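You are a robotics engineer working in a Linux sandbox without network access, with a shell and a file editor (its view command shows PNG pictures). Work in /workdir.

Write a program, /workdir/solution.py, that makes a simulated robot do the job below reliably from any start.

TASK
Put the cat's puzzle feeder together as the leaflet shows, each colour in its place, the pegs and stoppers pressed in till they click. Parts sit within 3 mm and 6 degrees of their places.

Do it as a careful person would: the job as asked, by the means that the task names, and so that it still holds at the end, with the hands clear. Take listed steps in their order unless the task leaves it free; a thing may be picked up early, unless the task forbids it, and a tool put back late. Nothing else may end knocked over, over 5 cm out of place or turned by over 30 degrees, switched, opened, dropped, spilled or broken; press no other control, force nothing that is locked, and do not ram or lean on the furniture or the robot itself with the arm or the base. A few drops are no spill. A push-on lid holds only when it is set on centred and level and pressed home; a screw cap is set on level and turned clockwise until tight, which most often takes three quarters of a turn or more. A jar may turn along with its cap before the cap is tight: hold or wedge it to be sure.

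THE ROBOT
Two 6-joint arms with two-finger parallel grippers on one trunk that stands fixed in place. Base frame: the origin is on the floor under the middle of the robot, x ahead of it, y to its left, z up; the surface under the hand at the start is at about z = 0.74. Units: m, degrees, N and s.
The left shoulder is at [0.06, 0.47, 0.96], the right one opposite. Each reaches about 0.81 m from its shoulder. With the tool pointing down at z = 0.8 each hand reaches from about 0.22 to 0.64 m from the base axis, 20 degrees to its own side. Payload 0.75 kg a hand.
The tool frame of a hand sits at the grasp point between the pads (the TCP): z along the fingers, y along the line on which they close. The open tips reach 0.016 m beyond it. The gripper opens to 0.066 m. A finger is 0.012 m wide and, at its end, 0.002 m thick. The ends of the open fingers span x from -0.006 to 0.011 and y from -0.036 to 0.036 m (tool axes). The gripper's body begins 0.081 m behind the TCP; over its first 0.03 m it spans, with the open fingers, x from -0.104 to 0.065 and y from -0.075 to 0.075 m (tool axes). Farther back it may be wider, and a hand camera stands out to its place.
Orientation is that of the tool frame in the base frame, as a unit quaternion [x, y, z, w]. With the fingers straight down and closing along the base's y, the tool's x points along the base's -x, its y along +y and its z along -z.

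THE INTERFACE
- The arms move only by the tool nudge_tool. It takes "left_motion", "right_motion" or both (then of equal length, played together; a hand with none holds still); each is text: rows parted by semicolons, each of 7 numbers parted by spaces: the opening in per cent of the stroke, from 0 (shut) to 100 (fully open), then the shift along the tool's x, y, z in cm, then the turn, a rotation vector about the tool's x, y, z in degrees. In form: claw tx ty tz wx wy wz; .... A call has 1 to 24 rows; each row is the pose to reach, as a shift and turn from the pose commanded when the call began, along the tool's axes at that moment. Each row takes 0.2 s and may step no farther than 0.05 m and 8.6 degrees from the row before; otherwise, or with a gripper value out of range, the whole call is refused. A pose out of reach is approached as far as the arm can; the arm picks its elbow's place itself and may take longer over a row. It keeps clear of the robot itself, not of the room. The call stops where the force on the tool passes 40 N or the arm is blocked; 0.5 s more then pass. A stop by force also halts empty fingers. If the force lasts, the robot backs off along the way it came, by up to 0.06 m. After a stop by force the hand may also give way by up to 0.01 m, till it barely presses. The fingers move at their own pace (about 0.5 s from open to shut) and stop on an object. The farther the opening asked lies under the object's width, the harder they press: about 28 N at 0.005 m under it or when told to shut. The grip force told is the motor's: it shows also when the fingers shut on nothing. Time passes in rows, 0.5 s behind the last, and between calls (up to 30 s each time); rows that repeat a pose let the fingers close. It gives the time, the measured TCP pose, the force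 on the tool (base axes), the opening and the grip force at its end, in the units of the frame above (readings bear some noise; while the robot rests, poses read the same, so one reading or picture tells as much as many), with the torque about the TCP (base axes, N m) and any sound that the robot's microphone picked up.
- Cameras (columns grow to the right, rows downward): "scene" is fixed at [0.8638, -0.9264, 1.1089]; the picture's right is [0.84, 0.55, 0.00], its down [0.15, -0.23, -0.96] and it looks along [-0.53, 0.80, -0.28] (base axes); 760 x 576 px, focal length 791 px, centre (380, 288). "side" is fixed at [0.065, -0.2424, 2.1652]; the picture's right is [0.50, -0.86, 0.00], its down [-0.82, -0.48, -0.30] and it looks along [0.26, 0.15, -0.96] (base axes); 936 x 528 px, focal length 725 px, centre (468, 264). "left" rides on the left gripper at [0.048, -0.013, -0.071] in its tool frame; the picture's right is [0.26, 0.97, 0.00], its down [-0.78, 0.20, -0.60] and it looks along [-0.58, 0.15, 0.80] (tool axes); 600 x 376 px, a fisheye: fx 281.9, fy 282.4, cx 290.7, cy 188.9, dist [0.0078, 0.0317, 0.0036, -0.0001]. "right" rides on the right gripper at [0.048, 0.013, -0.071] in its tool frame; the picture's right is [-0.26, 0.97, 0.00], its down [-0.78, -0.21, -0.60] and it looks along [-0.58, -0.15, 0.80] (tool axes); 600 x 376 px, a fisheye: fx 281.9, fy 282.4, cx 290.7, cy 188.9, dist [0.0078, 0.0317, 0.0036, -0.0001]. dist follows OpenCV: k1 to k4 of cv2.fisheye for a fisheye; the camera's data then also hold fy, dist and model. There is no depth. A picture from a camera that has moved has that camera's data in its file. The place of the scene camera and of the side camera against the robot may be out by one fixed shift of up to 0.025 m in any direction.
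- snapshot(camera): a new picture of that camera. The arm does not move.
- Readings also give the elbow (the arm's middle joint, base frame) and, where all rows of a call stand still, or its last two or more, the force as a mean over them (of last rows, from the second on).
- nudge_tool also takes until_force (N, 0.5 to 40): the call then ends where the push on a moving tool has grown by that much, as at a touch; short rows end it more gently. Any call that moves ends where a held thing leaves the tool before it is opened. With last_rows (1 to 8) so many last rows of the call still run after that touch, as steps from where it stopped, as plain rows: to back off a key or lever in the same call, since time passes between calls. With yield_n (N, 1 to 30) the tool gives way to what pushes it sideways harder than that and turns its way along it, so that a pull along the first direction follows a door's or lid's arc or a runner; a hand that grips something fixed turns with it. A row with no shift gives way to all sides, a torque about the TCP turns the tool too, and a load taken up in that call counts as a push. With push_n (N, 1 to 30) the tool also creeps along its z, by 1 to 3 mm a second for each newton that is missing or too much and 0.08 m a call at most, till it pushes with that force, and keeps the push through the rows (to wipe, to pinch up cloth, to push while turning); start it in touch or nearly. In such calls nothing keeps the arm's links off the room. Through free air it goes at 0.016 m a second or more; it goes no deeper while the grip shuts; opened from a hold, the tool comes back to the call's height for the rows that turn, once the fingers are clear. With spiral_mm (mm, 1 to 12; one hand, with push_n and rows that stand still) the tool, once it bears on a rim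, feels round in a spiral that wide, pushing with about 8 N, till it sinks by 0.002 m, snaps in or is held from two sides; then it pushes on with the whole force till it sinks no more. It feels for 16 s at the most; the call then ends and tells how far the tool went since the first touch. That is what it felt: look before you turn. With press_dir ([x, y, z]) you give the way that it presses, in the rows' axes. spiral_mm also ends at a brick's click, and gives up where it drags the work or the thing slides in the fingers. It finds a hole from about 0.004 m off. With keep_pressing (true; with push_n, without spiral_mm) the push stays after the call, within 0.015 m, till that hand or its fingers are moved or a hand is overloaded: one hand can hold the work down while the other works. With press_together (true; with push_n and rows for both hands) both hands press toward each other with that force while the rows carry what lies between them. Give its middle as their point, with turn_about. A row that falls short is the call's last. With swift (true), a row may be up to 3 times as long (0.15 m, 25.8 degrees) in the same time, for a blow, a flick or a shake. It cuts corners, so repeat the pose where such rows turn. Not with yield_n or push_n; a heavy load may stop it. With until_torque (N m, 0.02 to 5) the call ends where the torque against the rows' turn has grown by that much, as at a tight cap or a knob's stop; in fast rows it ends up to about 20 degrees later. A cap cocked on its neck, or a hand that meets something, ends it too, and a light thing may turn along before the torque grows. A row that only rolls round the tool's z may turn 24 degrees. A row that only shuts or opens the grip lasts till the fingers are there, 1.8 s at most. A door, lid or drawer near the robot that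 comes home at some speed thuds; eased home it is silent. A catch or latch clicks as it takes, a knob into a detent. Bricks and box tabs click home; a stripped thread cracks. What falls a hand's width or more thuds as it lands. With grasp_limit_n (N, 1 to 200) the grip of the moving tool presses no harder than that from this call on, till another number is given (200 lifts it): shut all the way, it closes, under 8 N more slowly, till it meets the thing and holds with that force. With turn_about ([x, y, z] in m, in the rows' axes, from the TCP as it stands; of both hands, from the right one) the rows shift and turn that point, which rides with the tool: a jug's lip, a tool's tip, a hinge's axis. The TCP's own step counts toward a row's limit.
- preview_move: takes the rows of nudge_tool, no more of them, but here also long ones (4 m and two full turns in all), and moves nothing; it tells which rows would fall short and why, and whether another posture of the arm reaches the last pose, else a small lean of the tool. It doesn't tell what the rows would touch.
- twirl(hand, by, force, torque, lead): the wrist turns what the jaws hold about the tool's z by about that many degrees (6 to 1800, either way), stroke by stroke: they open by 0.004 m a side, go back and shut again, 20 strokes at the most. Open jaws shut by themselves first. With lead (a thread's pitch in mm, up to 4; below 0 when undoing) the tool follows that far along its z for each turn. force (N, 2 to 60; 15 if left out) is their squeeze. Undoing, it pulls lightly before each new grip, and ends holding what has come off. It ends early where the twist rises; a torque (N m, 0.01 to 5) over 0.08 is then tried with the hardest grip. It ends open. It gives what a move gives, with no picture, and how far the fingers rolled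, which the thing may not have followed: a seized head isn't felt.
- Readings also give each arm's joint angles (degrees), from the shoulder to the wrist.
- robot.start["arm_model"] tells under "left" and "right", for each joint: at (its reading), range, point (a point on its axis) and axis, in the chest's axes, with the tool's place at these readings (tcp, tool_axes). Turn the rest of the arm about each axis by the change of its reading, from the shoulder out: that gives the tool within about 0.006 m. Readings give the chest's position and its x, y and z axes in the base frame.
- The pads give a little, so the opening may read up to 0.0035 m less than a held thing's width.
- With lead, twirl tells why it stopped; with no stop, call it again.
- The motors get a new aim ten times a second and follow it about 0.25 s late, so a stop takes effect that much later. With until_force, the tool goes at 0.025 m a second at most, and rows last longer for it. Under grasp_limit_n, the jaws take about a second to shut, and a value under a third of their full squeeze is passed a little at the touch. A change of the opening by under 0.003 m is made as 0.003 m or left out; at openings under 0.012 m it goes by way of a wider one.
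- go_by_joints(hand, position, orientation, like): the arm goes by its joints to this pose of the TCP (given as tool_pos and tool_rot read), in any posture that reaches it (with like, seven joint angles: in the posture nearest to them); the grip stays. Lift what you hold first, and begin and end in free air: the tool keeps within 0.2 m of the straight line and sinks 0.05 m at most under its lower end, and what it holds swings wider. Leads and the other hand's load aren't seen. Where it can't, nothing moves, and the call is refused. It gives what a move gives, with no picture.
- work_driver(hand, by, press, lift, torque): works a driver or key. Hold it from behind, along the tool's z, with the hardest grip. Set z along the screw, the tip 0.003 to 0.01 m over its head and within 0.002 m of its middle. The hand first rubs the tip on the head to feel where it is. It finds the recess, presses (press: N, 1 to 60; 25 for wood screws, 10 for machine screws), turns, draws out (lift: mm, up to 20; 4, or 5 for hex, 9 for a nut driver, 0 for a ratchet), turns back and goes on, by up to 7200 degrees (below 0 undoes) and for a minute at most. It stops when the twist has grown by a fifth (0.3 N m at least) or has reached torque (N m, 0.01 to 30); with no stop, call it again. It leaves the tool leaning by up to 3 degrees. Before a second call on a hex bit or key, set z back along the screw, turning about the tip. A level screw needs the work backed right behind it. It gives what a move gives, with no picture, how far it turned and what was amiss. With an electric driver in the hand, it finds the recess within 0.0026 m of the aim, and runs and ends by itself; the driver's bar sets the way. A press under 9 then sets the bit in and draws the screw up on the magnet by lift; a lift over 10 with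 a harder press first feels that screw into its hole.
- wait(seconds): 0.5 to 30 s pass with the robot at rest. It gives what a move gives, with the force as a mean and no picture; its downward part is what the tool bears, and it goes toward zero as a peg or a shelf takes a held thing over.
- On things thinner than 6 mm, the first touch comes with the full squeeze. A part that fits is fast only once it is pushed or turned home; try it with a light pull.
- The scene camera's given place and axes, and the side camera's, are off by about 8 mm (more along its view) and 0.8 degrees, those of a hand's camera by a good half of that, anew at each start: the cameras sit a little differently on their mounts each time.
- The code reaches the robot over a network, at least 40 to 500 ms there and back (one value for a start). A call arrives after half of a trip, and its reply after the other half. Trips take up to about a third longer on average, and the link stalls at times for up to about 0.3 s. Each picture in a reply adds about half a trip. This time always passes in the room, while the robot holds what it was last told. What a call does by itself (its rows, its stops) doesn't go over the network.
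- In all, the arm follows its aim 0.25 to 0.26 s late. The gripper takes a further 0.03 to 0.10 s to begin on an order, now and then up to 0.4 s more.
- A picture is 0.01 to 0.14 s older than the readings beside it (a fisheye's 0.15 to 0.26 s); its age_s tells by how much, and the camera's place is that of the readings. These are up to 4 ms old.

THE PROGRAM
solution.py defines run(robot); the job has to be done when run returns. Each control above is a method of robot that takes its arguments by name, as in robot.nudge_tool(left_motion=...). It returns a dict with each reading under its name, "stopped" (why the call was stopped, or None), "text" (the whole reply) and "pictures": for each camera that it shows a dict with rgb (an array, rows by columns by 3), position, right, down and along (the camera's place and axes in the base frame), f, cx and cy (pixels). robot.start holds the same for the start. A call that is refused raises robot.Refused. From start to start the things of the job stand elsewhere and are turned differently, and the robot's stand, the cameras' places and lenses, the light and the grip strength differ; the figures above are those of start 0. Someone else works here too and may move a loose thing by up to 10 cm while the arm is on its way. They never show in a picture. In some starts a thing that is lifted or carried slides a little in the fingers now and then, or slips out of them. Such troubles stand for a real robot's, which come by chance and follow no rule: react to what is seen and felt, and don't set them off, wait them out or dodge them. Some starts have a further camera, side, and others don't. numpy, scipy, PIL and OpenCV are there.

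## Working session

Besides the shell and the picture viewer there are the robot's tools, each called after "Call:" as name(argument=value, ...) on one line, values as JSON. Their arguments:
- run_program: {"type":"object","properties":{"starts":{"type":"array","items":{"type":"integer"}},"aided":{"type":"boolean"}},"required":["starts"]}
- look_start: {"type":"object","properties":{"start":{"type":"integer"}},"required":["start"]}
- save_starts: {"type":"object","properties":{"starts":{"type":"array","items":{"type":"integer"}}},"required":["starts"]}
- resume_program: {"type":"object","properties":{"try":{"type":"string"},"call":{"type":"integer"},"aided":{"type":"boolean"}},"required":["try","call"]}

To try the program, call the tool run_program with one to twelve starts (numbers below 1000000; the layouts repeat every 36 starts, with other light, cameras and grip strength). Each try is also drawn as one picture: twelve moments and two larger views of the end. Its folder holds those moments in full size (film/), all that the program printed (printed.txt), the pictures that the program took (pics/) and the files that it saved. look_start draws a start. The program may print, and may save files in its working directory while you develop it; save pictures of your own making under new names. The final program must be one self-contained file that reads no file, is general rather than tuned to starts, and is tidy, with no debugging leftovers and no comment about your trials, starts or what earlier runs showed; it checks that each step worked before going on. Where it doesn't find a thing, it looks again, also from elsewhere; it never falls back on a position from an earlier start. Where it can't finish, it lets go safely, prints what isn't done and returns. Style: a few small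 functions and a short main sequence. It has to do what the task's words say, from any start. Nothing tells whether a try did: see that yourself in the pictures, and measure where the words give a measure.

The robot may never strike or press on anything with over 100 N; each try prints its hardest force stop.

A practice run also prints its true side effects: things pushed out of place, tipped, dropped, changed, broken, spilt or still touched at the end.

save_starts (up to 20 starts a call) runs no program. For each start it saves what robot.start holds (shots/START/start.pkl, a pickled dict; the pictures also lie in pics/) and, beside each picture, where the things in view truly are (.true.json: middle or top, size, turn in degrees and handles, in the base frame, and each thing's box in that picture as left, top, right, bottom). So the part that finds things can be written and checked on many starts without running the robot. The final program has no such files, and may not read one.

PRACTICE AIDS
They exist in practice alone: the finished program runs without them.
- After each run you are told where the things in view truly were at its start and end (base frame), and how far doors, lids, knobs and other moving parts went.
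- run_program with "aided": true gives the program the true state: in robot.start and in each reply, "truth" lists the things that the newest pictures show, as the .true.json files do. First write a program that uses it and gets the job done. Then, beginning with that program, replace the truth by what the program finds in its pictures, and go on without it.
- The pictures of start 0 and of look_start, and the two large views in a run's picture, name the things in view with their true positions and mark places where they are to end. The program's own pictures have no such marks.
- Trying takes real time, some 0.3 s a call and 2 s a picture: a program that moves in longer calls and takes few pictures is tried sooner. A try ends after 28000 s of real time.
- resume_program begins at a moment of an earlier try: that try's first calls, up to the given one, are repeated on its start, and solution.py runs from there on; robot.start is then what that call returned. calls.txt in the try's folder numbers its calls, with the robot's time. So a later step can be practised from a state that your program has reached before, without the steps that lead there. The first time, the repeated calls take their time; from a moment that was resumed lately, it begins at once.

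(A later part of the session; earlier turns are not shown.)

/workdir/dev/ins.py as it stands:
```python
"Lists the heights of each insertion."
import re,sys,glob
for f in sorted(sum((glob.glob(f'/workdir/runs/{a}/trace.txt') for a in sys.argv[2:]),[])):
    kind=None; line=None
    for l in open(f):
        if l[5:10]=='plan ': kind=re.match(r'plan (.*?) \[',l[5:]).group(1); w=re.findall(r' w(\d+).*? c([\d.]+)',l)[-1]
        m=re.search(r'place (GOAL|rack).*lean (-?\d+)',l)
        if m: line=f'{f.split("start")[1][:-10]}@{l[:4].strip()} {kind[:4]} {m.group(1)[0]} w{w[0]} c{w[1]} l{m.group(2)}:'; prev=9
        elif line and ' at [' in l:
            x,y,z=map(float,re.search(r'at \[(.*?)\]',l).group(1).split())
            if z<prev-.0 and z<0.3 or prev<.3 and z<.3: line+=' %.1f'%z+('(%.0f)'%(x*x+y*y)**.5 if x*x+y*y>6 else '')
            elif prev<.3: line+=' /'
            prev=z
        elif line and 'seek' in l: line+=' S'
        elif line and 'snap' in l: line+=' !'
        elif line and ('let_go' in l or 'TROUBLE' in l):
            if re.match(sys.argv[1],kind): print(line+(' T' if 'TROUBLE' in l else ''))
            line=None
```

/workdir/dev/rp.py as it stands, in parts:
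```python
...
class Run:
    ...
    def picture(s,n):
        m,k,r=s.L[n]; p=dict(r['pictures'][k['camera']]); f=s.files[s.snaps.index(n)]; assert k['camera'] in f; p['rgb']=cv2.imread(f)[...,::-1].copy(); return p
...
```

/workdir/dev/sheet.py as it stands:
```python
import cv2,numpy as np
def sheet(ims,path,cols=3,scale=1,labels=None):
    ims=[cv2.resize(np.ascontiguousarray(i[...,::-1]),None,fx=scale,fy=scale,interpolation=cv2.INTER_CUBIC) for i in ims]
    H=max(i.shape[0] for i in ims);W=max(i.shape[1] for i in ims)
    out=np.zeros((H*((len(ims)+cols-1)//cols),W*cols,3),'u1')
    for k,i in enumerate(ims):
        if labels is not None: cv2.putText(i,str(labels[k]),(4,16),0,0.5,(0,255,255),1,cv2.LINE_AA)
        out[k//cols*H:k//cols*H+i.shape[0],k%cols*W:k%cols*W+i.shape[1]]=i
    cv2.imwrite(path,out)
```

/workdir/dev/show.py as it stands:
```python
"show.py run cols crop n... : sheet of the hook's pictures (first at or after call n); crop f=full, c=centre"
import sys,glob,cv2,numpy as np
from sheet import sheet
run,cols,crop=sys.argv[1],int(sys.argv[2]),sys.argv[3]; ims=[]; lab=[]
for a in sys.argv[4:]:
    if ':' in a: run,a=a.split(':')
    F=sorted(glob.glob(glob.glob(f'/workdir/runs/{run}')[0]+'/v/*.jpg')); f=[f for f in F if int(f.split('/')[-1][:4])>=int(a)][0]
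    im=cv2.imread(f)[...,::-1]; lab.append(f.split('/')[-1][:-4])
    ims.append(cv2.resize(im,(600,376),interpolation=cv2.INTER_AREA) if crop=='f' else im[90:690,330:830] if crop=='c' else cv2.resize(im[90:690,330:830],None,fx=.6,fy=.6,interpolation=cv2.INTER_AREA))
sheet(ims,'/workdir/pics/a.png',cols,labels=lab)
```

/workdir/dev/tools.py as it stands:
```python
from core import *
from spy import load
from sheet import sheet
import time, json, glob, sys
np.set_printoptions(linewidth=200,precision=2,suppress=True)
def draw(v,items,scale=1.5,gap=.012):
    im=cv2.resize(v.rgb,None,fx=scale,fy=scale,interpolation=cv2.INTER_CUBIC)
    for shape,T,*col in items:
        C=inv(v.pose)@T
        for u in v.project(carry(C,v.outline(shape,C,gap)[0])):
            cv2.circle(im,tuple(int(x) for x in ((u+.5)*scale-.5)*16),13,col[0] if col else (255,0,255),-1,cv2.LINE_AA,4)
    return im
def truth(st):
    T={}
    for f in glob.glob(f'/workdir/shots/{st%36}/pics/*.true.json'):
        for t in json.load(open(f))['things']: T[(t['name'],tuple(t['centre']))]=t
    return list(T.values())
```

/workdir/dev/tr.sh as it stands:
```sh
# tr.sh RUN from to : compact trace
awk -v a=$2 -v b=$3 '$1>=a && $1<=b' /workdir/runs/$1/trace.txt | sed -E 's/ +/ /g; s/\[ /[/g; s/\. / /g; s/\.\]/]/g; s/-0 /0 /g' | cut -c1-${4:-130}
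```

```bash
cd /workdir/dev; sh tr.sh 014_start180 0 420 120
```

```text
 33 survey 14 po83 po81 fe85 fe80 fe78 dr78 re84 ye76 bl80 ta92 ta88 ta83 sh83 sh74 sh62 we85 we84 we69 st71 st69 missin
 33 ===== post [-135 60 8]
 33 plan post [-304.5 24.8 42.5] up [0 0 1] left w22 o38 lean -10 c0.0 doubt 0.0 (False,)
 36 recheck 0.67 [0.8 1.2]
 39 closed w21.0 miss [-1 -0.7 0.7 -0.2 -0.1 0.3]
 41 grip 160/174 w21.0 [0.1 0 -0.1 0.6 0 0.2] slid 0.00 reg 134/168
 41 place GOAL [-135 59.9 8 ] cost 0.2 rest 0.0 lean -10 q [38 53 51 10 71 128]
 44 grip 142/172 w21.0 [-0.1 0 0.1 -0.1 -0.2 0 ] slid 0.01 reg 307/325
 45 at [-1.8 0.6 6.8] [0 0.2 0 ] F [2 -1 4]
 46 grip 143/170 w21.0 [0 0 0 0 0.1 0 ] slid 0.01 reg 316/329
 47 at [-1.3 -0.4 1.9] [-0.2 0.1 0 ] F [0 0 3]
 48 at [-0.8 0 -6.9] [-0.1 0.1 0.1] F [2 -2 3]
 49 at [-0.5 0.4 -13.1] [0.1 0.1 0.1] F [4 -1 8]
 50 at [-0.3 0.4 -13 ] [0 0 0.1] F [0 -1 0]
 50 let_go w21.0
 53 recheck 0.76 [0.9 0.4]
 53 DONE post 20
 53 ===== post [-15 60 8]
 53 plan post [-364.5 24.8 42 ] up [0 0 1] left w22 o38 lean 40 c0.4 doubt 0.0 (False,)
 56 recheck 0.60 [0.8 1.4]
 59 closed w21.0 miss [0.1 0.3 -0.1 0 0 0 ]
 61 grip 171/196 w21.0 [-0.1 0 -0.4 1 -0.3 -0.5] slid 0.01 reg 130/156
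 61 place GOAL [-15 59.6 8 ] cost 1.0 rest 0.0 lean 39 q [40 58 45 37 53 -63]
 63 grip 173/199 w21.0 [0.1 0.1 0 0 0.1 0.1] slid 0.01 reg 302/310
 64 at [-1.9 -2.1 3.6] [-0.2 0.5 -0.1] F [-10 7 2]
 65 grip 173/200 w21.0 [0 0 0 -0.1 0.1 0 ] slid -0.05 reg 332/348
 66 at [-1.9 -1.5 0.3] [-0.2 0.6 -0.1] F [-16 13 2]
 67 at [1.2 1.9 -0.1] [0.4 -0.3 0.2] F [2 -2 7]
 68 at [-2.8 -1.2 1.9] [-0.4 0.7 -0.2] F [0 0 -6]
 69 grip 166/197 w21.0 [0 0 0 -0.2 -0.1 0.2] slid 0.06 reg 327/337
 70 at [-0.7 0.4 3.9] [0.1 0.1 0.1] F [-1 1 -4]
 71 at [1.1 0.5 -2.2] [0.1 -0.3 -0.1] F [-1 2 6]
 72 at [-0.7 0 6.4] [0 0.1 -0.1] F [11 -10 -3]
 73 grip 159/199 w21.0 [0.3 0 0 -0.1 0.8 -0.1] slid 0.06 reg 326/333
 74 at [-0.1 -0.2 3.4] [0.1 0.2 -0.3] F [17 -15 -2]
 75 at [-1.4 -0.3 -6.5] [-0.1 0.3 -0.1] F [2 -2 4]
 76 at [2.6 1.7 -6.7] [0.4 -0.8 0.3] F [-4 3 10]
 77 at [2.6 1.6 -6.7] [0.3 -0.7 0.1] F [-11 9 8]
 78 at [2.7 1.7 -6.8] [0.3 -0.8 0.3] F [9 -8 14]
 79 at [2.8 1.5 -6.6] [0.3 -0.8 0.3] F [0 0 -0]
 79 let_go w21.0
 82 recheck 0.20 [23.3 99.5]
 87 recheck 0.29 [25.8 94.3]
 87 TROUBLE the post isn't where it was
 87 recover
 91 survey 4 fe85 fe80 fe78 dr78 re84 ye76 bl80 ta92 ta88 ta83 sh83 sh74 sh62 we85 we84 we69 st71 st69 po81 missing [] h
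 91 plan post [-58.1 47.1 28.8] up [1 0 -0] right* w25 o41 lean -31 c3.4 doubt 0.4 (False,)
 93 recheck 0.67 [0.1 0.7]
 96 closed w21.0 miss [-0.8 0.1 0.8 -0.1 0 0.2]
 98 grip 13/149 w21.0 [-0.1 0 0 0.1 0 -0.1] slid -0.01 reg 237/246
 98 place spot [562.5 40 -5.1] cost 1.6 rest 4.2 lean -31 q [-27 38 103 46 49 57]
 100 grip 11/149 w21.0 [0 0 0 0 0 0] slid -0.00 reg 40/43
 101 at [0.5 0 8.5] [-0.2 0 0 ] F [-8 5 4]
 102 at [0.6 0.6 -0.4] [0.1 0 0 ] F [1 0 5]
 103 at [0.7 0.7 -0.6] [0.1 0 -0.1] F [0 0 -0]
 103 let_go w21.0
 106 recheck 0.50 [4.4 161.5]
 106 plan post [521.2 38.7 -1.1] up [0 1 -0] right w14 o30 lean 50 c0.1 doubt 0.4 (False,)
 109 recheck 0.42 [12.1 176.2]
 113 recheck 0.62 [6.6 179.6]
 113 TROUBLE the post lies otherwise
 113 recover
 113 plan post [521 33.5 -5.1] up [1 0 0] right w22 o38 lean -30 c0.0 doubt 0.8 (False,)
 115 recheck 0.75 [0.5 0.5]
 118 closed w21.0 miss [-0.9 -0.8 0.4 0.2 -0.3 0 ]
 120 grip 152/162 w21.0 [0.4 -0.1 -0.3 -0.1 -0.1 0.2] slid 0.01 reg 18/18
 120 place GOAL [-15.2 59.3 8 ] cost 0.9 rest 0.0 lean 60 q [28 53 72 78 54 -109]
 122 grip 151/160 w21.0 [-0.2 0 0.1 0 0.2 0.1] slid 0.00 reg 131/161
 123 at [1.3 -1.8 5.1] [-0.2 -0.5 0 ] F [-12 -6 4]
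 124 look [73 108] [93 113] base moved [3.3 0.3 0.1]
 124 grip 149/162 w21.0 [0 0.1 -0.1 -0.1 0.1 0 ] slid -0.00 reg 181/206
 125 at [1.1 -0.4 1.5] [0.1 -0.5 0 ] F [-12 -6 4]
 126 at [1.5 -0.2 -7.8] [0 -0.6 0.1] F [-12 -6 4]
 127 at [0.2 0.3 -11.8] [-0.2 -0.1 -0.1] F [-13 -10 10]
 128 at [-0.2 0.4 -11.6] [0.2 0.1 0.1] F [-2 -2 10]
 129 at [-0.2 0.4 -11.8] [0.1 0.3 0.1] F [1 -3 13]
 130 at [-0.3 0.5 -11.8] [0.1 0.3 0.1] F [2 0 -0]
 130 let_go w21.0
 133 recheck 0.70 [0.8 0.7]
 133 DONE post 80
 133 ===== drum [-75 60 71.5]
 133 plan drum [-301.3 132 19.3] up [1 -0.1 0 ] left w38 o54 lean 22 c0.0 doubt 0.0 (False,)
 136 recheck 0.81 [1.6 1.6]
 139 closed w36.3 miss [-0.9 0.9 0.1 -0.1 -0.1 0.3]
 141 grip 126/189 w36.3 [0.5 0 0.9 -0.1 0.7 -0.2] slid 0.09 reg 62/65
 141 place GOAL [-72.2 59.4 71.5] cost 0.5 rest 0.0 lean 24 q [44 50 57 8 49 -49]
 143 look [26 125] [32 125] base moved [-3.5 -0.1 -0.1]
 143 grip 119/190 w36.3 [1.8 0 -0.5 0.1 -0.7 0 ] slid 0.15 reg 151/157
 144 at [-0.8 0.3 6 ] [-0.2 0.1 -0.2] F [1 -2 4]
 145 grip 148/182 w36.3 [0.1 0.1 0 0.1 -0.1 0 ] slid -0.01 reg 139/146
 146 at [-0.7 -1.1 1 ] [-0.1 0.3 -0.4] F [2 0 3]
 147 at [-0.5 -1.1 -7.1] [-0.3 0.2 0.1] F [1 -2 3]
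 148 at [1 0.9 -20.6] [0.1 -0.2 0.3] F [0 -1 6]
 149 at [1.1 1.3 -21.1] [0.5 -0.5 0.2] F [7 -8 9]
 150 at [0.5 0.2 -21.3] [0.1 -0.3 -0.1] F [-4 4 11]
 151 at [1.1 -0.4 -21.1] [0 -0.3 -0.1] F [7 -8 1]
 151 let_go w36.3
 154 recheck 0.67 [3.9 0.2]
 154 plan drum [-71.8 60.7 71.6] up [1 0.2 0 ] left w38 o54 lean -30 c0.0 doubt 0.0 (False,)
 157 recheck 0.82 [3.1 3.1]
 160 closed w36.3 miss [1.7 -1.6 0.4 0.3 0.1 0.4]
 162 grip 132/223 w36.3 [-0.7 -0.1 0 -0.3 -3.4 0.4] slid 0.17 reg 315/321
 162 place GOAL [-74.8 59.1 71.5] cost 0.4 rest 0.0 lean -33 q [36 52 58 34 53 114]
 162 ROUTE gap 2.7 at 0/36 ends 2.7 9.5
 164 grip 174/223 w36.3 [-0.1 -0.1 -0.2 -0.1 -0.1 0.1] slid 0.02 reg 309/312
 165 at [-0.5 0.2 7.2] [0.1 0.1 0.1] F [1 0 3]
 166 grip 179/228 w36.3 [0 0 0.3 0.1 0.1 -0.1] slid 0.00 reg 304/311
 167 at [-0.8 -1 0.7] [-0.3 0.2 -0.1] F [-14 9 1]
 168 at [-0.4 -0.2 -7 ] [-0.1 0.1 0.1] F [2 -2 4]
 169 at [0.5 0.9 -19.1] [0.4 -0.3 -0.1] F [2 -1 6]
 170 at [0.7 0.8 -19.3] [0.1 -0.4 0.3] F [-4 4 9]
 171 at [0.5 0.4 -19.3] [0.1 -0.3 0.2] F [-1 1 11]
 172 at [0.9 0.3 -19.1] [0.1 -0.3 0.2] F [-3 2 -1]
 172 let_go w36.3
 175 recheck 0.82 [1.6 0 ]
 175 DONE drum 42
 175 ===== stopper [-135 60 93]
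 175 plan stopper [-158.6 -149.3 6.8] up [1 0 0.1] left w21 o37 lean 25 c0.0 doubt 0.0 (False,)
 177 recheck 0.72 [0.6 5.1]
 180 closed w21.0 miss [0.3 -0.5 -0.3 -0.1 0.4 0 ]
 182 grip 38/55 w21.0 [-1.3 0 -0.8 0 -0.2 0 ] slid 0.15 reg 182/204
 182 place GOAL [-134.7 59.6 93 ] cost 1.1 rest 0.0 lean -61 q [24 43 85 80 54 65]
 184 grip 47/55 w21.0 [0 0 0.1 0 0.1 0 ] slid 0.03 reg 381/410
 185 at [-0.7 0.9 7.6] [0.3 0.1 -0.1] F [3 0 4]
 186 grip 38/55 w21.0 [0 0 -0.1 0 -0.1 0 ] slid -0.10 reg 371/397
 187 at [-0.9 0.2 1.2] [0 0.3 0.1] F [-1 1 4]
 188 at [-0.9 0.9 -5.7] [0.3 0.4 0 ] F [-4 2 4]
 189 at [0.8 0.7 -11.4] [0.5 -0.2 0 ] F [-1 0 5]
 190 at [0.5 -0.1 -12 ] [0 -0.2 0.1] F [-1 0 8]
 191 at [0.4 -0.2 -12 ] [0 -0.2 0.2] F [-2 0 12]
 192 at [0.3 -0.1 -12.3] [0 -0.1 0.1] F [0 -1 15]
 193 at [0.2 0.1 -12.4] [0.4 -0.1 -0.1] F [3 -2 20]
 194 TEXT heard: snap
 194 at [0.4 -0.5 -13.1] [0.2 0 -0.2] F [0 -1 -1]
 194 let_go w21.0
 196 DONE stopper 21
 196 ===== stopper [-15 60 93]
 196 plan stopper [-363.8 -55.2 8.5] up [1 0 0.1] left w21 o29 lean -40 c0.0 doubt 0.0 (False,)
 198 recheck 0.67 [1.9 5 ]
 201 closed w20.7 miss [7.5 -9.9 0 1.5 1.2 -0.5]
 203 look [128 60] [143 65] base moved [1.1 0.4 0 ]
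 203 grip 31/66 w20.7 [1.4 -0.1 1.2 0.3 1.7 -0.2] slid 0.17 reg 188/208
 203 place GOAL [-13.7 59.6 93 ] cost 1.4 rest 0.0 lean 45 q [38 56 49 46 54 -70]
 206 grip 52/64 w20.7 [0.1 -0.1 0.2 0.3 0 -0.1] slid -0.22 reg 324/349
 207 at [-0.7 -0.8 5.8] [-0.1 0.3 0.1] F [2 -3 4]
 208 grip 51/65 w20.7 [0 0 0 0 0 -0] slid -0.19 reg 280/296
 209 at [0.3 -0.3 1.6] [-0.1 0 -0.2] F [3 -2 3]
 210 at [-0.3 1.4 -3.3] [0.4 -0.1 0.1] F [2 -1 4]
 211 at [0.6 1.8 -9.7] [0.5 -0.2 0.2] F [1 0 7]
 212 at [0 0.3 -10.2] [0.2 -0.3 -0.2] F [-11 7 10]
 213 at [0.7 1.2 -10.6] [0.3 -0.3 0.2] F [8 -4 14]
 214 at [0.4 0.1 -10.7] [0.1 -0.2 0 ] F [6 -3 16]
 215 TEXT heard: snap
 215 at [0 0.8 -11.6] [0.3 0 0.1] F [-2 2 19]
 216 at [-0.1 0.8 -11.2] [0.3 -0.1 0 ] F [-3 3 0]
 216 let_go w21.0
 218 DONE stopper 22
 218 ===== tall peg [45 70 22]
 218 plan tall peg [408.1 31.6 9.9] up [1 0 0] right w18 o34 lean -33 c0.0 doubt 0.0 (False,)
 222 recheck 0.85 [1.1 0.5]
 225 closed w16.5 miss [2.9 0.8 0.3 0 0.3 -0.2]
 227 grip 46/105 w16.5 [0.4 -0.1 -0.1 0.3 0.3 -0.6] slid -0.09 reg 228/255
 227 place GOAL [46.2 69.7 22 ] cost 0.8 rest 0.0 lean 60 q [24 45 90 94 46 -122]
 230 grip 69/103 w16.5 [0.1 -0.2 -0.2 0.1 0.1 -0.3] slid -0.10 reg 130/155
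 231 at [1.6 0 6.3] [0 -0.4 0 ] F [-9 -4 4]
 232 grip 70/103 w16.5 [0 0 0 0 0 -0] slid -0.03 reg 158/185
 233 at [0.8 1 2.2] [0.4 0 0 ] F [-7 -5 4]
 234 at [-0.7 0.5 -2.3] [0.5 0.3 0.1] F [-11 -8 8]
 235 at [0 0.1 4.5] [0 -0.2 0.2] F [10 5 -7]
 236 grip 68/102 w16.5 [0.2 0.1 0 -0.1 0.1 0.3] slid -0.03 reg 186/214
 237 at [0.5 0.1 3 ] [0.1 -0.1 0.1] F [6 1 -1]
 238 at [-0.1 0.3 -4.5] [0.2 -0.1 0.1] F [-10 -6 8]
 239 at [-2.4 1.5 -5.6] [0.2 0.8 0.3] F [-14 -7 12]
 240 at [-2.6 1.4 -9.7] [0.6 0.1 0.2] F [1 1 9]
 241 at [-2.5 1.3 -10.3] [0.5 0.2 -0.1] F [8 4 10]
 242 TEXT heard: snap
 242 at [-0.5 0.1 -14.5] [-0.1 -0.2 -0.1] F [2 4 11]
 243 at [-0.5 0.3 -14.8] [-0.1 -0.2 -0.1] F [4 0 -1]
 243 let_go w16.5
 245 DONE tall peg 27
 245 ===== tall peg [133 70 22]
 245 plan tall peg [228 -155.8 8.9] up [1 0 -0] right w18 o34 lean -1 c0.2 doubt 0.0 (False,)
 248 recheck 0.88 [1.5 0.3]
 251 closed w16.5 miss [-0.3 0.6 -0.5 0.1 -0.2 0 ]
 253 grip 75/106 w16.5 [0.1 0 -0.6 0 -0.8 0.4] slid 0.13 reg 127/128
 253 place spot [480.5 30 -3 ] cost 0.3 rest 3.7 lean -1 q [-11 36 98 2 50 81]
 255 look [4 0] [4 0] base moved [0 0 0]
 255 grip 77/106 w16.5 [0.2 0 -0.1 0 2.3 0.1] slid 0.17 reg 4/4
 256 at [-0.6 1 8.5] [0.3 0.1 0 ] F [2 -1 3]
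 257 at [-0.5 1 -0.6] [0.3 0 0 ] F [-4 1 3]
 258 at [-0.5 0.6 -0.8] [0.1 0 0 ] F [-4 0 -0]
 258 let_go w16.5
 261 recheck 0.81 [2.1 0.2]
 261 plan tall peg [498.4 31.3 -3 ] up [1 0 -0] right w18 o34 lean -35 c0.0 doubt 0.0 (False,)
 263 recheck 0.74 [2.2 0.3]
 266 closed w16.5 miss [-0.5 0.8 0.4 0.1 -0.1 -0.2]
 268 grip 93/103 w16.5 [-0.3 -0.1 -0.1 0.3 0.1 -0.5] slid 0.02 reg 38/39
 268 place GOAL [134.1 69.8 22 ] cost 0.7 rest 0.0 lean 55 q [13 45 85 69 64 -116]
 271 grip 88/101 w16.5 [0.1 0 0.3 0 -0.2 0 ] slid 0.01 reg 228/245
 272 at [0.6 -0.1 7.4] [0 -0.3 0 ] F [-12 -2 4]
 273 grip 96/105 w16.5 [-0.1 0 -0.1 0 0.1 0 ] slid -0.02 reg 267/276
 274 at [0.8 0.8 1.9] [0 -0.3 -0.1] F [-11 -3 4]
 275 at [-1 1.9 -0.1] [0.3 0.3 -0.2] F [-8 -3 9]
 276 at [1 -1.2 5.3] [-0.4 -0.3 0.1] F [9 3 -6]
 277 grip 90/103 w16.5 [0 0 0 0 -0.1 0 ] slid -0.01 reg 287/293
 278 at [1.3 1.9 3.3] [0.5 -0.3 -0.2] F [2 1 3]
 279 at [1 -0.5 -4.2] [0 -0.1 0.1] F [-12 -6 8]
 280 at [-1.3 0.9 -5.5] [0.1 0.6 0 ] F [-15 -6 13]
 281 at [-1.3 0.5 -10.3] [0.2 0.2 0.2] F [2 0 10]
 282 at [-1.1 0.4 -10.9] [0.2 0.2 0.2] F [0 1 14]
 283 TEXT heard: snap
 283 at [-0.9 -0.1 -14.6] [-0.1 0 -0.1] F [3 2 14]
 284 at [-0.9 0.1 -14.9] [-0.1 0 -0.1] F [1 0 -1]
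 284 let_go w16.5
 286 DONE tall peg 41
 286 ===== tall peg [89 24 22]
 286 plan tall peg [199.3 22.1 6.4] up [1 0 -0] right w18 o26 lean 0 c0.0 doubt 0.0 (False,)
 288 recheck 0.91 [2.9 0.3]
 291 closed w16.5 miss [-0.5 -1 0.8 0.1 0.1 -0.2]
 293 grip 71/106 w16.5 [-0.9 -0.1 -0.6 0 -0.5 0.4] slid 0.09 reg 160/180
 293 place spot [480.5 30 -3 ] cost 0.5 rest 3.7 lean 0 q [-13 36 97 0 50 -99]
 295 grip 85/107 w16.5 [-0.3 0 0 0 0 -0.3] slid -0.05 reg 72/75
 296 at [-1.4 0.5 8.6] [-0.2 0.1 -0.1] F [2 0 2]
 297 at [-0.7 -0.2 -0.2] [-0.2 0.1 0.1] F [1 2 5]
 298 at [-0.6 0 -0.4] [-0.2 0.1 0.1] F [0 0 -1]
 298 let_go w16.5
 301 recheck 0.77 [1.8 0.2]
 301 plan tall peg [498.3 30.1 -3 ] up [1 0 -0] right w18 o34 lean -35 c0.0 doubt 0.0 (False,)
 304 recheck 0.77 [0.7 0.6]
 307 closed w16.5 miss [-0.5 0.5 0.8 -0.1 0 -0.1]
 309 grip 88/106 w16.5 [-0.1 -0.1 -0.2 0.1 0.3 -0.2] slid 0.10 reg 39/44
 309 place GOAL [89 23.7 22 ] cost 0.7 rest 0.0 lean 55 q [55 41 96 -76 55 130]
 312 grip 81/103 w16.5 [0 0 0.1 -0.1 -0.2 0.2] slid 0.08 reg 199/226
 313 at [-0.7 -1.2 6.9] [-0.1 0.3 -0.1] F [0 3 4]
 314 grip 81/105 w16.5 [0 0 0 0 0.1 -0.1] slid 0.06 reg 237/259
 315 at [1.7 -2.3 0.6] [-0.5 -0.4 -0.2] F [-7 -7 4]
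 316 at [-0.1 0.3 -1.9] [0 0.1 -0.2] F [-10 -8 10]
 317 at [0.4 -0.7 6.4] [-0.2 0.3 -0.3] F [7 8 -6]
 318 grip 82/106 w16.5 [0.1 0 0 0 0 -0.1] slid 0.04 reg 230/265
 319 at [-0.4 -0.8 3.2] [-0.2 0.1 0.1] F [1 2 4]
 320 at [-0.4 -0.7 -3.6] [-0.1 0.1 -0.1] F [-8 -11 8]
 321 at [-0.4 0.3 -9.4] [0.2 0 0.2] F [-9 -9 10]
 322 at [-0.1 0.3 -10.3] [0.1 0.3 -0.2] F [-2 1 11]
 323 at [0 0.4 -11.1] [0.1 0.3 -0.1] F [3 3 10]
 324 TEXT heard: snap
 324 at [0.5 -0.2 -14.5] [-0.3 0.1 0 ] F [1 -3 14]
 325 at [-0.1 -0.3 -14.9] [-0.3 0.2 0.1] F [2 4 -2]
 325 let_go w16.5
 327 DONE tall peg 41
 327 ===== short peg [89 70 22]
 327 plan short peg [514.4 -86 -1.7] up [1 0 0] right w18 o34 lean -33 c0.0 doubt 0.0 (False,)
 329 recheck 0.81 [3.2 3.6]
 332 closed w16.5 miss [-0.8 0.8 0.8 -0.1 -0.1 0 ]
 334 grip 47/85 w16.5 [0.9 -0.1 -0.4 0.1 1.3 -0.2] slid 0.21 reg 26/26
 334 place GOAL [89.1 69.8 22 ] cost 0.9 rest 0.0 lean 56 q [18 48 84 75 57 -116]
 337 grip 72/86 w16.5 [0.1 0 -0.3 -0.1 0.1 0 ] slid 0.03 reg 106/121
 338 at [1.1 -0.1 6.6] [0.1 -0.4 0 ] F [-10 -5 4]
 339 grip 40/86 w16.5 [-0.1 0.1 0.2 0.1 0 0 ] slid -0.01 reg 111/130
 340 at [-0.1 -0.7 1.3] [-0.2 -0.1 -0.2] F [-11 -3 4]
 341 at [-1.1 0.1 -1.8] [-0.1 0.3 0.1] F [-14 -5 9]
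 342 at [0.9 -0.8 6.3] [0.2 -0.2 0.3] F [11 4 -7]
 343 grip 38/86 w16.5 [0 0 0 0 0 -0.1] slid 0.02 reg 147/150
 344 at [0.5 -0.5 2.7] [0.1 -0.2 0 ] F [-11 -3 4]
 345 at [-0.1 -0.1 -4 ] [-0.1 0 -0.2] F [-13 -6 8]
 346 at [-2.3 0.3 -4.9] [0 0.7 0.3] F [-16 -6 14]
 347 at [-2.4 -0.2 -10.9] [0.1 0.2 0.3] F [2 2 9]
 348 at [-2.2 -0.1 -11.6] [0.3 0.1 0.5] F [4 3 10]
 349 TEXT heard: snap
 349 at [-1.5 -0.6 -15.7] [0.1 -0.2 0 ] F [6 3 14]
 350 at [-1.6 -0.4 -16.1] [0.1 -0.2 0 ] F [0 -1 -0]
 350 let_go w16.5
 352 DONE short peg 25
 352 ===== short peg [45 24 22]
 352 plan short peg [411.3 136.6 9.3] up [1 0 0] right w18 o34 lean -35 c0.0 doubt 0.0 (False,)
 354 recheck 0.81 [0.4 0.6]
 357 closed w16.8 miss [1 -2.7 0.6 0.5 0.1 0.4]
 359 grip 21/89 w16.8 [0.7 0 0.4 -0.1 -0.9 0.2] slid 0.14 reg 46/52
 359 place GOAL [45.5 23.8 22 ] cost 0.7 rest 0.0 lean 54 q [58 47 85 -70 58 124]
 362 grip 42/90 w16.8 [0.3 0.1 0.1 -0.2 -0.1 0.3] slid 0.02 reg 156/186
 363 at [-1.5 -1.1 7.2] [-0.2 0.5 0.3] F [-6 -7 3]
 364 grip 39/90 w16.8 [0 -0.1 -0.1 0.1 0.1 -0.2] slid 0.04 reg 201/236
 365 at [-0.4 -0.2 3.8] [0 0.3 -0.2] F [-7 -11 7]
 366 at [-0.6 2.8 3.7] [0.8 0 -0.2] F [-9 -12 12]
 367 at [0.5 -0.5 6.1] [-0.4 0.2 -0.4] F [7 11 -6]
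 368 grip 52/88 w16.5 [-0.3 -0.1 0 0.1 0.1 -0.3] slid -0.01 reg 193/238
 369 at [0.1 -0.2 2.7] [-0.1 0.2 -0.1] F [7 12 -5]
 370 at [-0.7 0.3 -2.6] [0.1 0.4 0.1] F [-8 -12 9]
 371 at [-1.4 -0.5 8.5] [-0.3 0.5 -0.2] F [2 2 -6]
 372 grip 55/88 w16.5 [0 0 -0.1 0 0 -0.1] slid -0.02 reg 207/242
 373 at [0.2 -0.5 2.1] [-0.2 0.1 0 ] F [1 2 3]
 374 at [0 0.6 -2.6] [0.2 0 -0.2] F [-9 -12 9]
 374 seek
 375 TEXT the right tool went since the first touch: [-0.0057, 0.0069, -0.0001]
 376 at [-6.7 -4.3 -2.6] [0.9 0 -4.7] F [0 0 -0]
 377 at [0.1 0.3 7.5] [-0.3 0.2 -0.2] F [6 11 -6]
 378 look [91 120] [121 126] base moved [0.7 0.8 0.1]
 378 grip 51/84 w16.2 [-0.4 -0.1 -0.3 0 0.1 -0.1] slid 0.05 reg 211/247
 379 at [-0.4 -1.2 1.7] [0 0.1 0.1] F [1 2 3]
 380 at [-1 0.8 -2.1] [0.4 0.2 -0.2] F [-6 -9 7]
 380 seek
 381 TEXT the right tool went since the first touch: [0.002, -0.0009, -0.0025] | stopped in row 2 (right hand): it sank 
 382 at [0.3 3.1 -4.6] [0.8 0.1 -1 ] F [1 2 -0]
 383 at [0 3.9 -5.3] [1.2 -0.3 -0.3] F [-1 2 11]
 384 at [0.3 3.9 -5.7] [1 -0.1 -0.2] F [0 0 14]
 385 at [0.7 3.6 -6 ] [0.9 0 -0.2] F [1 0 16]
 386 at [0.8 3.6 -6.2] [0.8 -0.1 -0.1] F [0 0 20]
 387 at [1 3.6 -6.5] [0.6 0 -0.1] F [-1 -3 24]
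 388 at [0.1 2.7 -8.2] [0.5 0.1 -0.1] F [1 2 -2]
 388 let_go w16.5
 391 look [97 179] [127 183] base moved [-1.3 0.1 -0.4]
 391 recheck 0.56 [7.1 2.4]
 391 push_home
 393 look [56 130] [56 131] base moved [0.2 -1.2 0.2]
 401 plan short peg [46.1 27.9 36.8] up [0 0 1] right w18 o34 lean 28 c0.0 doubt 0.0 (False,)
 403 recheck 0.71 [3.4 4.5]
 406 closed w16.8 miss [-0.2 -0.3 0.6 0.2 0.1 -0.2]
 408 grip 12/91 w16.5 [1.7 -0.1 0.6 0.3 -1.4 -0.2] slid 0.39 reg 218/235
 408 place GOAL [44.8 23.4 22 ] cost 0.4 rest 0.0 lean 28 q [50 45 76 -32 55 88]
 410 grip 65/90 w16.5 [0 -0.1 0 0.2 -0.1 -0.2] slid -0.04 reg 217/232
 411 at [0.6 -1.1 6.6] [0 -0.1 0 ] F [2 3 3]
 412 grip 75/90 w16.5 [0 0 0 0 -0.1 0 ] slid -0.05 reg 182/211
 413 at [-0.1 -0.9 1.7] [-0.4 0 -0.1] F [-8 -11 3]
 414 at [-0.3 0.7 -0.9] [0.4 -0.1 -0.1] F [0 2 10]
 415 at [-0.3 -0.9 7.5] [-0.1 -0.1 -0.1] F [-1 0 -6]
 416 grip 74/90 w16.5 [0 0 0 0 0.1 0 ] slid -0.12 reg 179/193
 417 at [-0.5 -1.1 2.4] [-0.1 0.2 0.2] F [2 3 3]
 418 at [-0.1 -0.5 -4.6] [-0.1 0 0.2] F [-9 -10 4]
 419 at [-0.2 -0.7 -10.1] [0.1 -0.1 0 ] F [-3 -3 9]
 420 at [-0.4 -0.6 -10.7] [0.1 0 0.1] F [0 2 10]
```

```bash
cd /workdir/dev; python ins.py 'post|fence|well|drum|.*cover' '014*'; python ins.py 'stop|tall|short' '014*' | cut -c1-150
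```

```text
180@41 post G w22 c0.0 l-10: -6.9 -13.1 -13.0
180@61 post G w22 c0.4 l39: -0.1 / -2.2 / -6.5 -6.7(3) -6.7(3) -6.8(3) -6.6(3)
180@120 post G w22 c0.0 l60: -7.8 -11.8 -11.6 -11.8 -11.8
180@141 drum G w38 c0.0 l24: -7.1 -20.6 -21.1 -21.3 -21.1
180@162 drum G w38 c0.0 l-33: -7.0 -19.1 -19.3 -19.3 -19.1
180@490 fenc G w6 c0.0 l-1: -5.6 -11.3 -11.4 -11.4 -11.6
180@510 fenc G w6 c0.0 l-5: -5.5 -12.6 -12.6
180@528 fenc G w6 c0.0 l-5: -0.0 / -2.8 / -4.2 -4.3 -4.3 -4.3 -4.3
180@557 well G w44 c0.0 l9: -5.8 -13.8 -13.9
180@589 well G w44 c0.0 l-30: -6.8 -15.0 -15.2
180@620 well G w44 c0.0 l-31: -4.6 -4.8 -4.8 -6.5 -7.7
180@657 well G w44 c0.0 l-30: -2.2 / -5.4 -15.0 -15.2
180@695 well G w44 c0.0 l41: -0.4 / -2.8 / -7.3 -15.0 -15.1
180@722 red  G w15 c0.0 l9: -0.6(3) / -0.5 S -6.8(4) -5.6(4) -5.6(4)
180@754 yell G w15 c0.0 l-12: -6.0 -6.0 -5.9
180@779 blue G w15 c0.0 l29: -2.9 / -6.0 -6.7 -6.6
180@802 blue G w15 c0.0 l-6: -4.9 -5.0 -5.1 -5.1 -4.9
181@45 post G w22 c0.0 l-10: -5.5 -10.8 -11.0 -11.1 -10.7
181@66 post G w22 c0.4 l-30: -3.1 -3.4(5) -3.4(5) -3.5(5) -3.3(5)
183@67 post G w22 c0.0 l-20: 0.2 / 0.0 / -1.0 S -13.9(3) -13.3(3) -13.2(3)
183@97 post G w22 c0.0 l-1: -4.3 -14.2 -13.9
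183@119 drum G w38 c0.0 l-10: -6.9 -22.2 -22.1
183@138 drum G w38 c0.0 l-10: -6.6 -22.8 -22.1
185@99 post G w22 c0.0 l40: 0.2 / 0.0(3) -1.7 / -0.4 -1.9 S -14.9(3) -13.0(3) -12.9(3)
185@132 post r w22 c0.0 l30: -0.3 / 0.1 S -15.0(3) -14.9 -14.9
185@179 post r w22 c0.0 l50: -1.6 S -15.2(6) -15.6(6) -15.5(6)
185@224 post r w22 c0.0 l40: -7.4 -14.4 -14.3
185@260 post r w22 c0.0 l20: -6.5 -7.0 -7.1 -7.2 -6.8
185@294 post r w22 c0.0 l45: -6.9 -14.3 -14.2
185@352 post G w22 c0.0 l-40: -0.6 / -2.5 / -2.7 S -15.3 -15.8 -15.8(3)
185@382 drum G w38 c0.6 l51: -10.0 -21.5 -21.4
188@41 post G w22 c0.0 l-45: -6.5 -13.3 -13.3
188@59 post G w22 c0.0 l-19: -5.9 -14.8 -14.8
188@78 drum G w38 c0.0 l-30: -7.0 -20.6 -21.1 -20.9 -20.6
188@444 fenc G w6 c0.0 l-10: -0.3 / -1.4 S -1.7(5) / -7.3 -12.1 -12.0
188@478 fenc G w6 c0.0 l-5: -3.5 -3.6 -3.8 -3.9 -3.9
188@504 fenc G w6 c0.0 l-0: -0.0 / -5.1 -5.6(3) -5.6(3) -5.6(3) -5.4(3)
188@529 fenc G w6 c0.0 l-5: -6.0 -12.9 -13.0
188@571 well G w44 c0.0 l-41: -0.6 / -5.7 -6.0 -6.2 -6.2 -5.8
188@614 well G w44 c0.0 l28: -3.3 -3.6(3) -3.5(5) -3.5(5) -3.4(5)
188@644 well G w44 c0.0 l20: -2.9 / -6.0 -8.5(3) -9.5(4) -10.8(5) -11.9(5)
188@679 well G w44 c0.0 l-30: -1.6 / -6.0 -6.4 -6.6 -6.6 -6.3
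188@727 well G w44 c0.0 l31: -3.3 -3.4(4) -3.5(5) -3.5(5) -3.5(6)
188@759 well G w44 c0.0 l-2: -6.0 -11.6 -11.9 -12.0 -11.7
188@792 well G w44 c0.0 l45: -0.2 / -3.6 -3.9(4) -3.8(4) -3.9(4) -3.9(4)
188@834 well G w44 c0.0 l45: -2.4 / -7.5 -14.1 -14.2
188@861 red  G w15 c0.0 l10: -4.9 -5.1 -5.1
188@884 yell G w15 c0.0 l-10: -3.9 -4.1 -4.1 -4.1 -4.0
188@908 blue G w15 c0.0 l20: -0.8 / -3.0 / -7.9 -8.4 -8.0
196@109 post G w22 c0.0 l-43: -0.2(3) / -2.0 S -2.4(5) / -3.0 S -3.5(4) -3.7(5) -3.8(5) -4.0(5) -3.5(5)
196@169 post G w22 c0.0 l50: -6.4 -10.6 -10.7 -10.8 -10.4
196@328 post G w14 c0.1 l-29: -4.6 -4.6(3) -4.8(5) -4.9(5) -4.6(5)
196@358 post G w14 c0.1 l30: -7.4 -7.4(4) -7.6(4) -7.6(4) -7.3(4)
196@384 post G w22 c0.0 l56: -6.0 -14.1 -14.0
196@407 drum G w38 c0.0 l24: -7.2 -18.9 -19.1(3) -19.4 -19.0
196@428 drum G w38 c0.0 l-31: -7.5 -19.1 -19.4 -19.6 -18.2
196@1078 fenc G w6 c0.0 l0: -5.8 -9.3(2) -9.6(3) -9.5(3) -9.4
196@1098 fenc G w6 c0.0 l-5: -7.0 -16.3 -16.8
196@1120 fenc G w6 c0.0 l-5: -4.1 -10.4 -12.4 -12.4 -12.4
196@1144 fenc G w6 c0.0 l-5: -7.9 -12.4 -12.4
204@56 post G w22 c0.0 l-44: -6.8 -9.6 -9.8 -9.6 -9.3
204@76 post G w22 c0.0 l-19: -0.9(3) / -5.3 -6.0 -6.1(3) -6.4(3) -6.2(3)
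204@104 drum G w38 c0.0 l-19: -0.3 -7.5 -17.5(3) -17.7(3) -17.6 -17.5
208@45 post r w14 c0.1 l-20: -6.0 -14.4 -14.4
208@71 post r w14 c0.1 l9: -6.8 -14.3 -14.3
208@95 post r w22 c0.0 l56: -7.1 -14.0 -14.0
208@121 post r w14 c0.1 l9: -3.0 / -7.2 -13.7 -13.6
208@156 post r w22 c0.0 l19: -4.9 -14.4 -14.3
208@185 post r w22 c0.0 l43: -8.1 -9.5 -9.6 -9.7 -9.4
208@239 post r w22 c0.0 l60: -6.8 -13.9 -13.8
208@299 post r w22 c0.0 l29: -6.3 -13.5 -13.5
208@325 post r w14 c0.1 l9: -7.0 -13.7 -13.7
208@355 post r w22 c0.0 l39: -6.4 -13.7 -13.7
180@182 stop G w21 c0.0 l-61: -5.7 -11.4 -12.0 -12.0 -12.3 -12.4 ! -13.1
180@203 stop G w21 c0.0 l45: -3.3 -9.7 -10.2 -10.6 -10.7 ! -11.6 -11.2
180@227 tall G w18 c0.0 l60: -2.3 / -4.5 -5.6(3) -9.7(3) -10.3(3) ! -14.5 -14.8
180@268 tall G w18 c0.0 l55: -0.1 / -4.2 -5.5 -10.3 -10.9 ! -14.6 -14.9
180@309 tall G w18 c0.0 l55: -1.9 / -3.6 -9.4 -10.3 -11.1 ! -14.5 -14.9
180@334 shor G w18 c0.0 l56: -1.8 / -4.0 -4.9 -10.9 -11.6 ! -15.7 -16.1
180@359 shor G w18 c0.0 l54: -2.6 / -2.6 S -2.6(8) / -2.1 S -4.6(3) -5.3(4) -5.7(4) -6.0(4) -6.2(4) -6.5(4) -8.2(3)
180@408 shor G w18 c0.0 l28: -0.9 / -4.6 -10.1 -10.7 -12.6 ! -15.4 -15.8
180@449 shor G w18 c0.0 l56: -3.6 -7.8 -8.6 -8.7 -8.9 -9.5 -10.0
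183@175 stop G w21 c0.0 l47: -6.6 -11.4 -11.7 -11.9 -12.0 -12.3 -11.7
183@246 stop G w14 c0.0 l-56: S S S T
183@294 stop G w14 c0.0 l75: S S S T
183@341 stop G w14 c0.0 l59: S S S T
183@389 stop G w14 c0.0 l-54: S ! S S T
185@432 stop G w21 c0.0 l45: -7.5 -10.9 -11.0 -11.2 -11.2 -11.3 ! -12.0
188@102 stop G w21 c0.0 l55: -5.6 -9.9 -10.1 -10.4 -10.6 ! -11.6 -11.3
188@123 stop G w21 c0.0 l-75: -7.4 -13.6 -13.9 -14.2 -14.3 ! -15.1 -14.8
188@147 tall G w18 c0.0 l50: 0.2 / -2.4 / -5.4 -5.4 -5.5(3) -5.7 -5.7(3) ! -17.4 -17.6
188@178 tall G w18 c0.0 l55: -0.3 / -2.8 / -3.8 -6.6 -8.5 -9.1 -9.6 -10.0 -10.4
188@217 tall G w18 c0.0 l55: -5.0 -7.1 -9.6 -9.8 -11.4 -12.5 -13.4
188@267 shor G w18 c0.0 l57: -2.3 / -3.5 -4.9(3) -9.1 -10.0 ! -14.6 -15.0
188@303 shor G w18 c0.0 l61: -0.6 / -1.5 / -4.0 -5.1 -6.9(3) -7.0(3) -9.2 -9.2 -9.4
188@358 shor G w18 c0.0 l45: -1.4 / -4.1 -4.1 -4.2 -11.2 ! -15.3 -15.5
188@398 shor G w18 c0.0 l55: -0.1 / -2.7 / -4.5 -5.5(3) -9.6 -9.6 -9.6 -9.8 -9.9
196@454 stop G w14 c0.0 l-60: -6.3 -12.7 -13.0 -13.1 -13.2 ! -14.2 -13.6
196@565 stop G w14 c0.0 l76: S S S T
196@610 stop G w14 c0.0 l64: -7.0 -10.2 -10.5 -10.8 -11.0 ! -12.0 -11.5
196@632 tall G w18 c0.0 l60: 0.0 / 0.1 -0.6(3) / -6.0 -7.3 -11.6 -12.2 -12.9 -13.3 -13.5(2)
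196@670 tall G w18 c0.0 l75: -3.6 -3.4(6) -3.4(6) -3.3(5) -3.3(5) -3.3(5) -3.4(6)
196@722 tall G w18 c0.0 l-50: -5.4 -8.9 -12.0 -12.7 ! -17.1 -17.3
196@763 tall G w18 c0.0 l52: -3.1 -2.9(4) -2.9(5) -2.9(5) -2.8(5) -2.8(5) -3.0(5)
196@798 tall G w18 c0.0 l-30: -1.1 / -5.8 -9.5 -9.5 -16.2 -17.6 ! -21.1 -21.3
196@825 shor G w18 c0.0 l60: -1.8 / 0.2(3) -4.5 -5.2(4) -5.2(4) -5.2(4) -5.1(4) -5.2(5) -5.2(5)
196@865 shor G w18 c0.0 l60: -1.6(3) / -2.7 S -10.7(4) -10.8 -11.0 -10.9 -11.2 -11.5 -11.6
196@913 shor G w18 c0.0 l40: -5.7 -5.9 -6.0 -6.1 -6.3 -6.3 -6.4
196@960 shor G w18 c0.0 l53: -4.3 -4.6(3) -9.1 -12.0 ! -16.3 -16.5
196@1002 shor G w18 c0.0 l45: -1.1 / 0.1 / 0.2 S -7.0(3) -6.7(3) -8.8(3) -9.7(3) ! -13.3(3) -13.0(3)
196@1052 shor G w18 c0.0 l56: -6.3 -7.6 -12.1 -12.5 -13.5 ! -17.6 -17.8
204@126 stop G w21 c0.0 l52: -8.1 -11.9 -12.3 -12.5 -12.6 ! -13.9 -13.4
```

```bash
cd /workdir/dev; sh tr.sh 014_start188 571 592; sh tr.sh 014_start188 504 520; python show.py 014_start188 3 s 578 584 626 692 488 516 014_start180:542 630 014_start181:76
```

```text
 571 grip 79/193 w42.2 [0 0 0.1 0 -0.2 0 ] slid 0.02 reg 104/121
 571 place GOAL [-2.8 -54.1 8 ] cost 1.3 rest 0.0 lean -41 q [62 55 62 -46 54 -90]
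 574 grip 80/195 w42.2 [0.4 0 -0.2 0.2 0.6 0.1] slid -0.00 reg 221/221
 575 at [-0.2 -1.3 7 ] [-0.3 0.3 0.2] F [-6 -12 2]
 576 grip 87/194 w42.2 [0.1 0 0 0 -0.3 0 ] slid 0.01 reg 209/214
 577 at [0.4 0 2 ] [-0.3 0 -0.2] F [-6 -13 3]
 578 at [-1.3 1.3 -0.6] [0.4 0.2 0 ] F [1 0 8]
 579 at [-0.8 -0.6 7.6] [-0.1 0.1 -0.1] F [8 16 -6]
 580 grip 94/193 w42.2 [0 0 0.2 0 0.5 0 ] slid -0.06 reg 258/262
 581 at [-1 -0.6 3.7] [-0.2 0.4 -0.1] F [3 8 -6]
 582 at [0.3 -0.2 -5.7] [0 0 -0.1] F [-6 -14 5]
 583 at [-0.4 1 -6 ] [0.4 -0.1 -0.2] F [-13 -21 14]
 584 at [-0.3 1.3 -6.2] [0.6 0.3 -0.4] F [-1 4 13]
 585 at [-0.3 1.5 -6.2] [0.6 0.3 -0.4] F [-1 2 17]
 586 at [-0.3 1.8 -5.8] [0.6 0.3 -0.4] F [3 6 0]
 586 let_go w42.2
 589 recheck 0.44 [6.5 8.6]
 504 grip 103/112 w4.8 [0.6 0.1 0.2 -0.5 0 0 ] slid 0.01 reg 253/254
 504 place GOAL [131.4 -52 8 ] cost 0.4 rest 0.0 lean 0 q [41 45 71 1 66 -138]
 507 grip 90/111 w4.8 [-0.3 0 0 0.7 0 0 ] slid 0.04 reg 266/266
 508 at [0.3 -0.1 8 ] [-0.1 0 0.2] F [-11 -10 2]
 509 grip 84/110 w4.8 [-0.1 0.1 0.1 0 0 0 ] slid 0.09 reg 224/231
 510 at [0.5 0.5 2.1] [0.1 -0.2 -0.1] F [1 0 3]
 511 at [0.1 0.5 0 ] [0 -0.1 0.1] F [3 2 12]
 512 at [-1 0.8 10.4] [0.1 0.2 0 ] F [2 1 -4]
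 513 grip 85/110 w4.8 [0 0 0 -0.1 0 0 ] slid 0.03 reg 232/233
 514 at [-0.5 0.2 4.5] [0.3 0.3 -0.1] F [12 11 -3]
 515 at [-0.5 0.5 -5.1] [0.2 0.1 0 ] F [-6 -4 3]
 516 at [-1.9 2 -5.6] [0.6 0.5 0 ] F [4 5 15]
 517 at [-2.1 2.1 -5.6] [0.6 0.6 0 ] F [-2 -2 15]
 518 at [-2.1 2.2 -5.6] [0.6 0.6 0 ] F [-2 -1 17]
 519 at [-1.2 2.3 -5.4] [0.6 0.4 0.1] F [1 0 -1]
 519 let_go w4.8
```

View /workdir/pics/a.png

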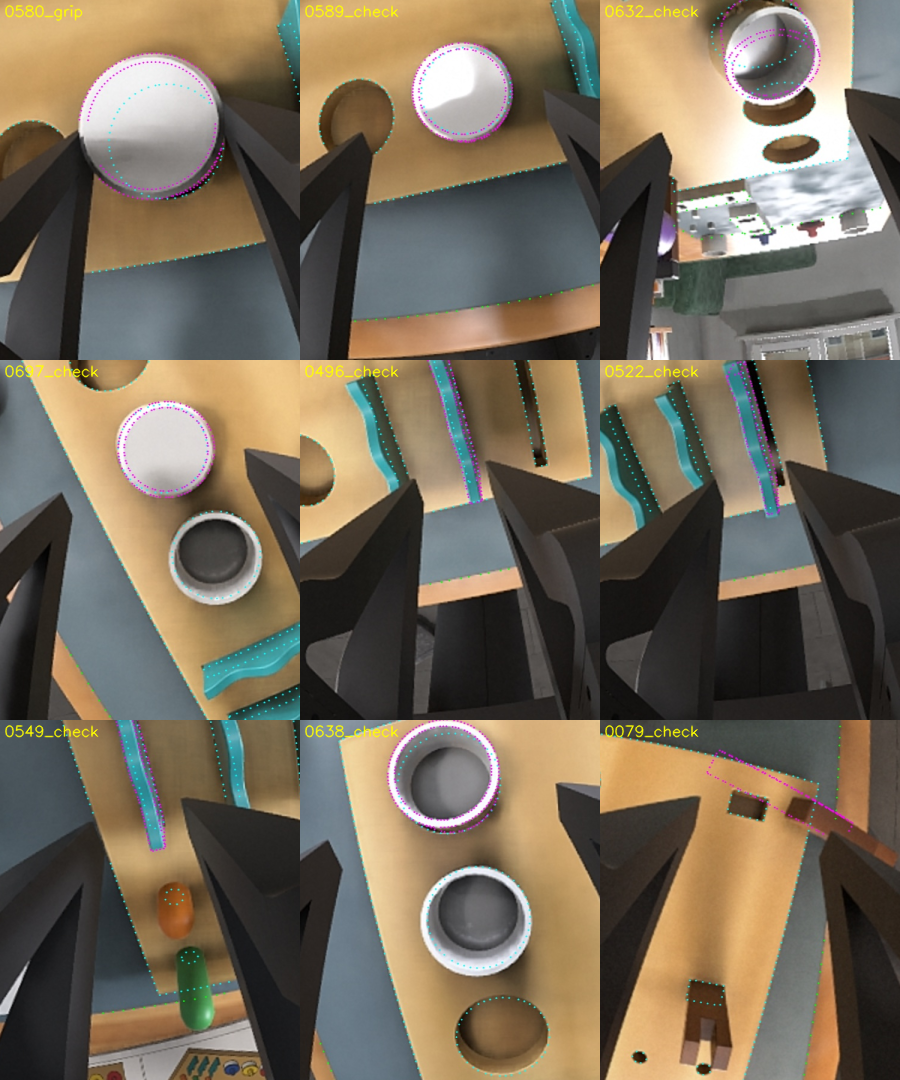

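```bash
cd /workdir/dev; cat > z1.py <<'E'
from rp import *
R=Run('014_start188')
ims=[]
for n in (513,522,531,536,548):
    k=min(R.snaps,key=lambda s:abs(s-n)); p=R.picture(k)['rgb']; ims.append((k,cv2.resize(p[20:260,170:430],None,fx=2,fy=2,interpolation=cv2.INTER_CUBIC)))
from sheet import sheet
sheet([i for _,i in ims],'/workdir/pics/a.png',3,labels=[str(k) for k,_ in ims])
E
python z1.py; ls ../runs/014_start188; ls ../runs/014_start188/film | head -30
```

```text
calls.txt
film
film.png
log.pkl
pics
printed.txt
solution.py
trace.txt
v
00_0s.png
01_39s.png
02_100s.png
03_145s.png
04_202s.png
05_315s.png
06_439s.png
07_676s.png
08_794s.png
09_929s.png
10_1145s.png
11_1295s.png
```

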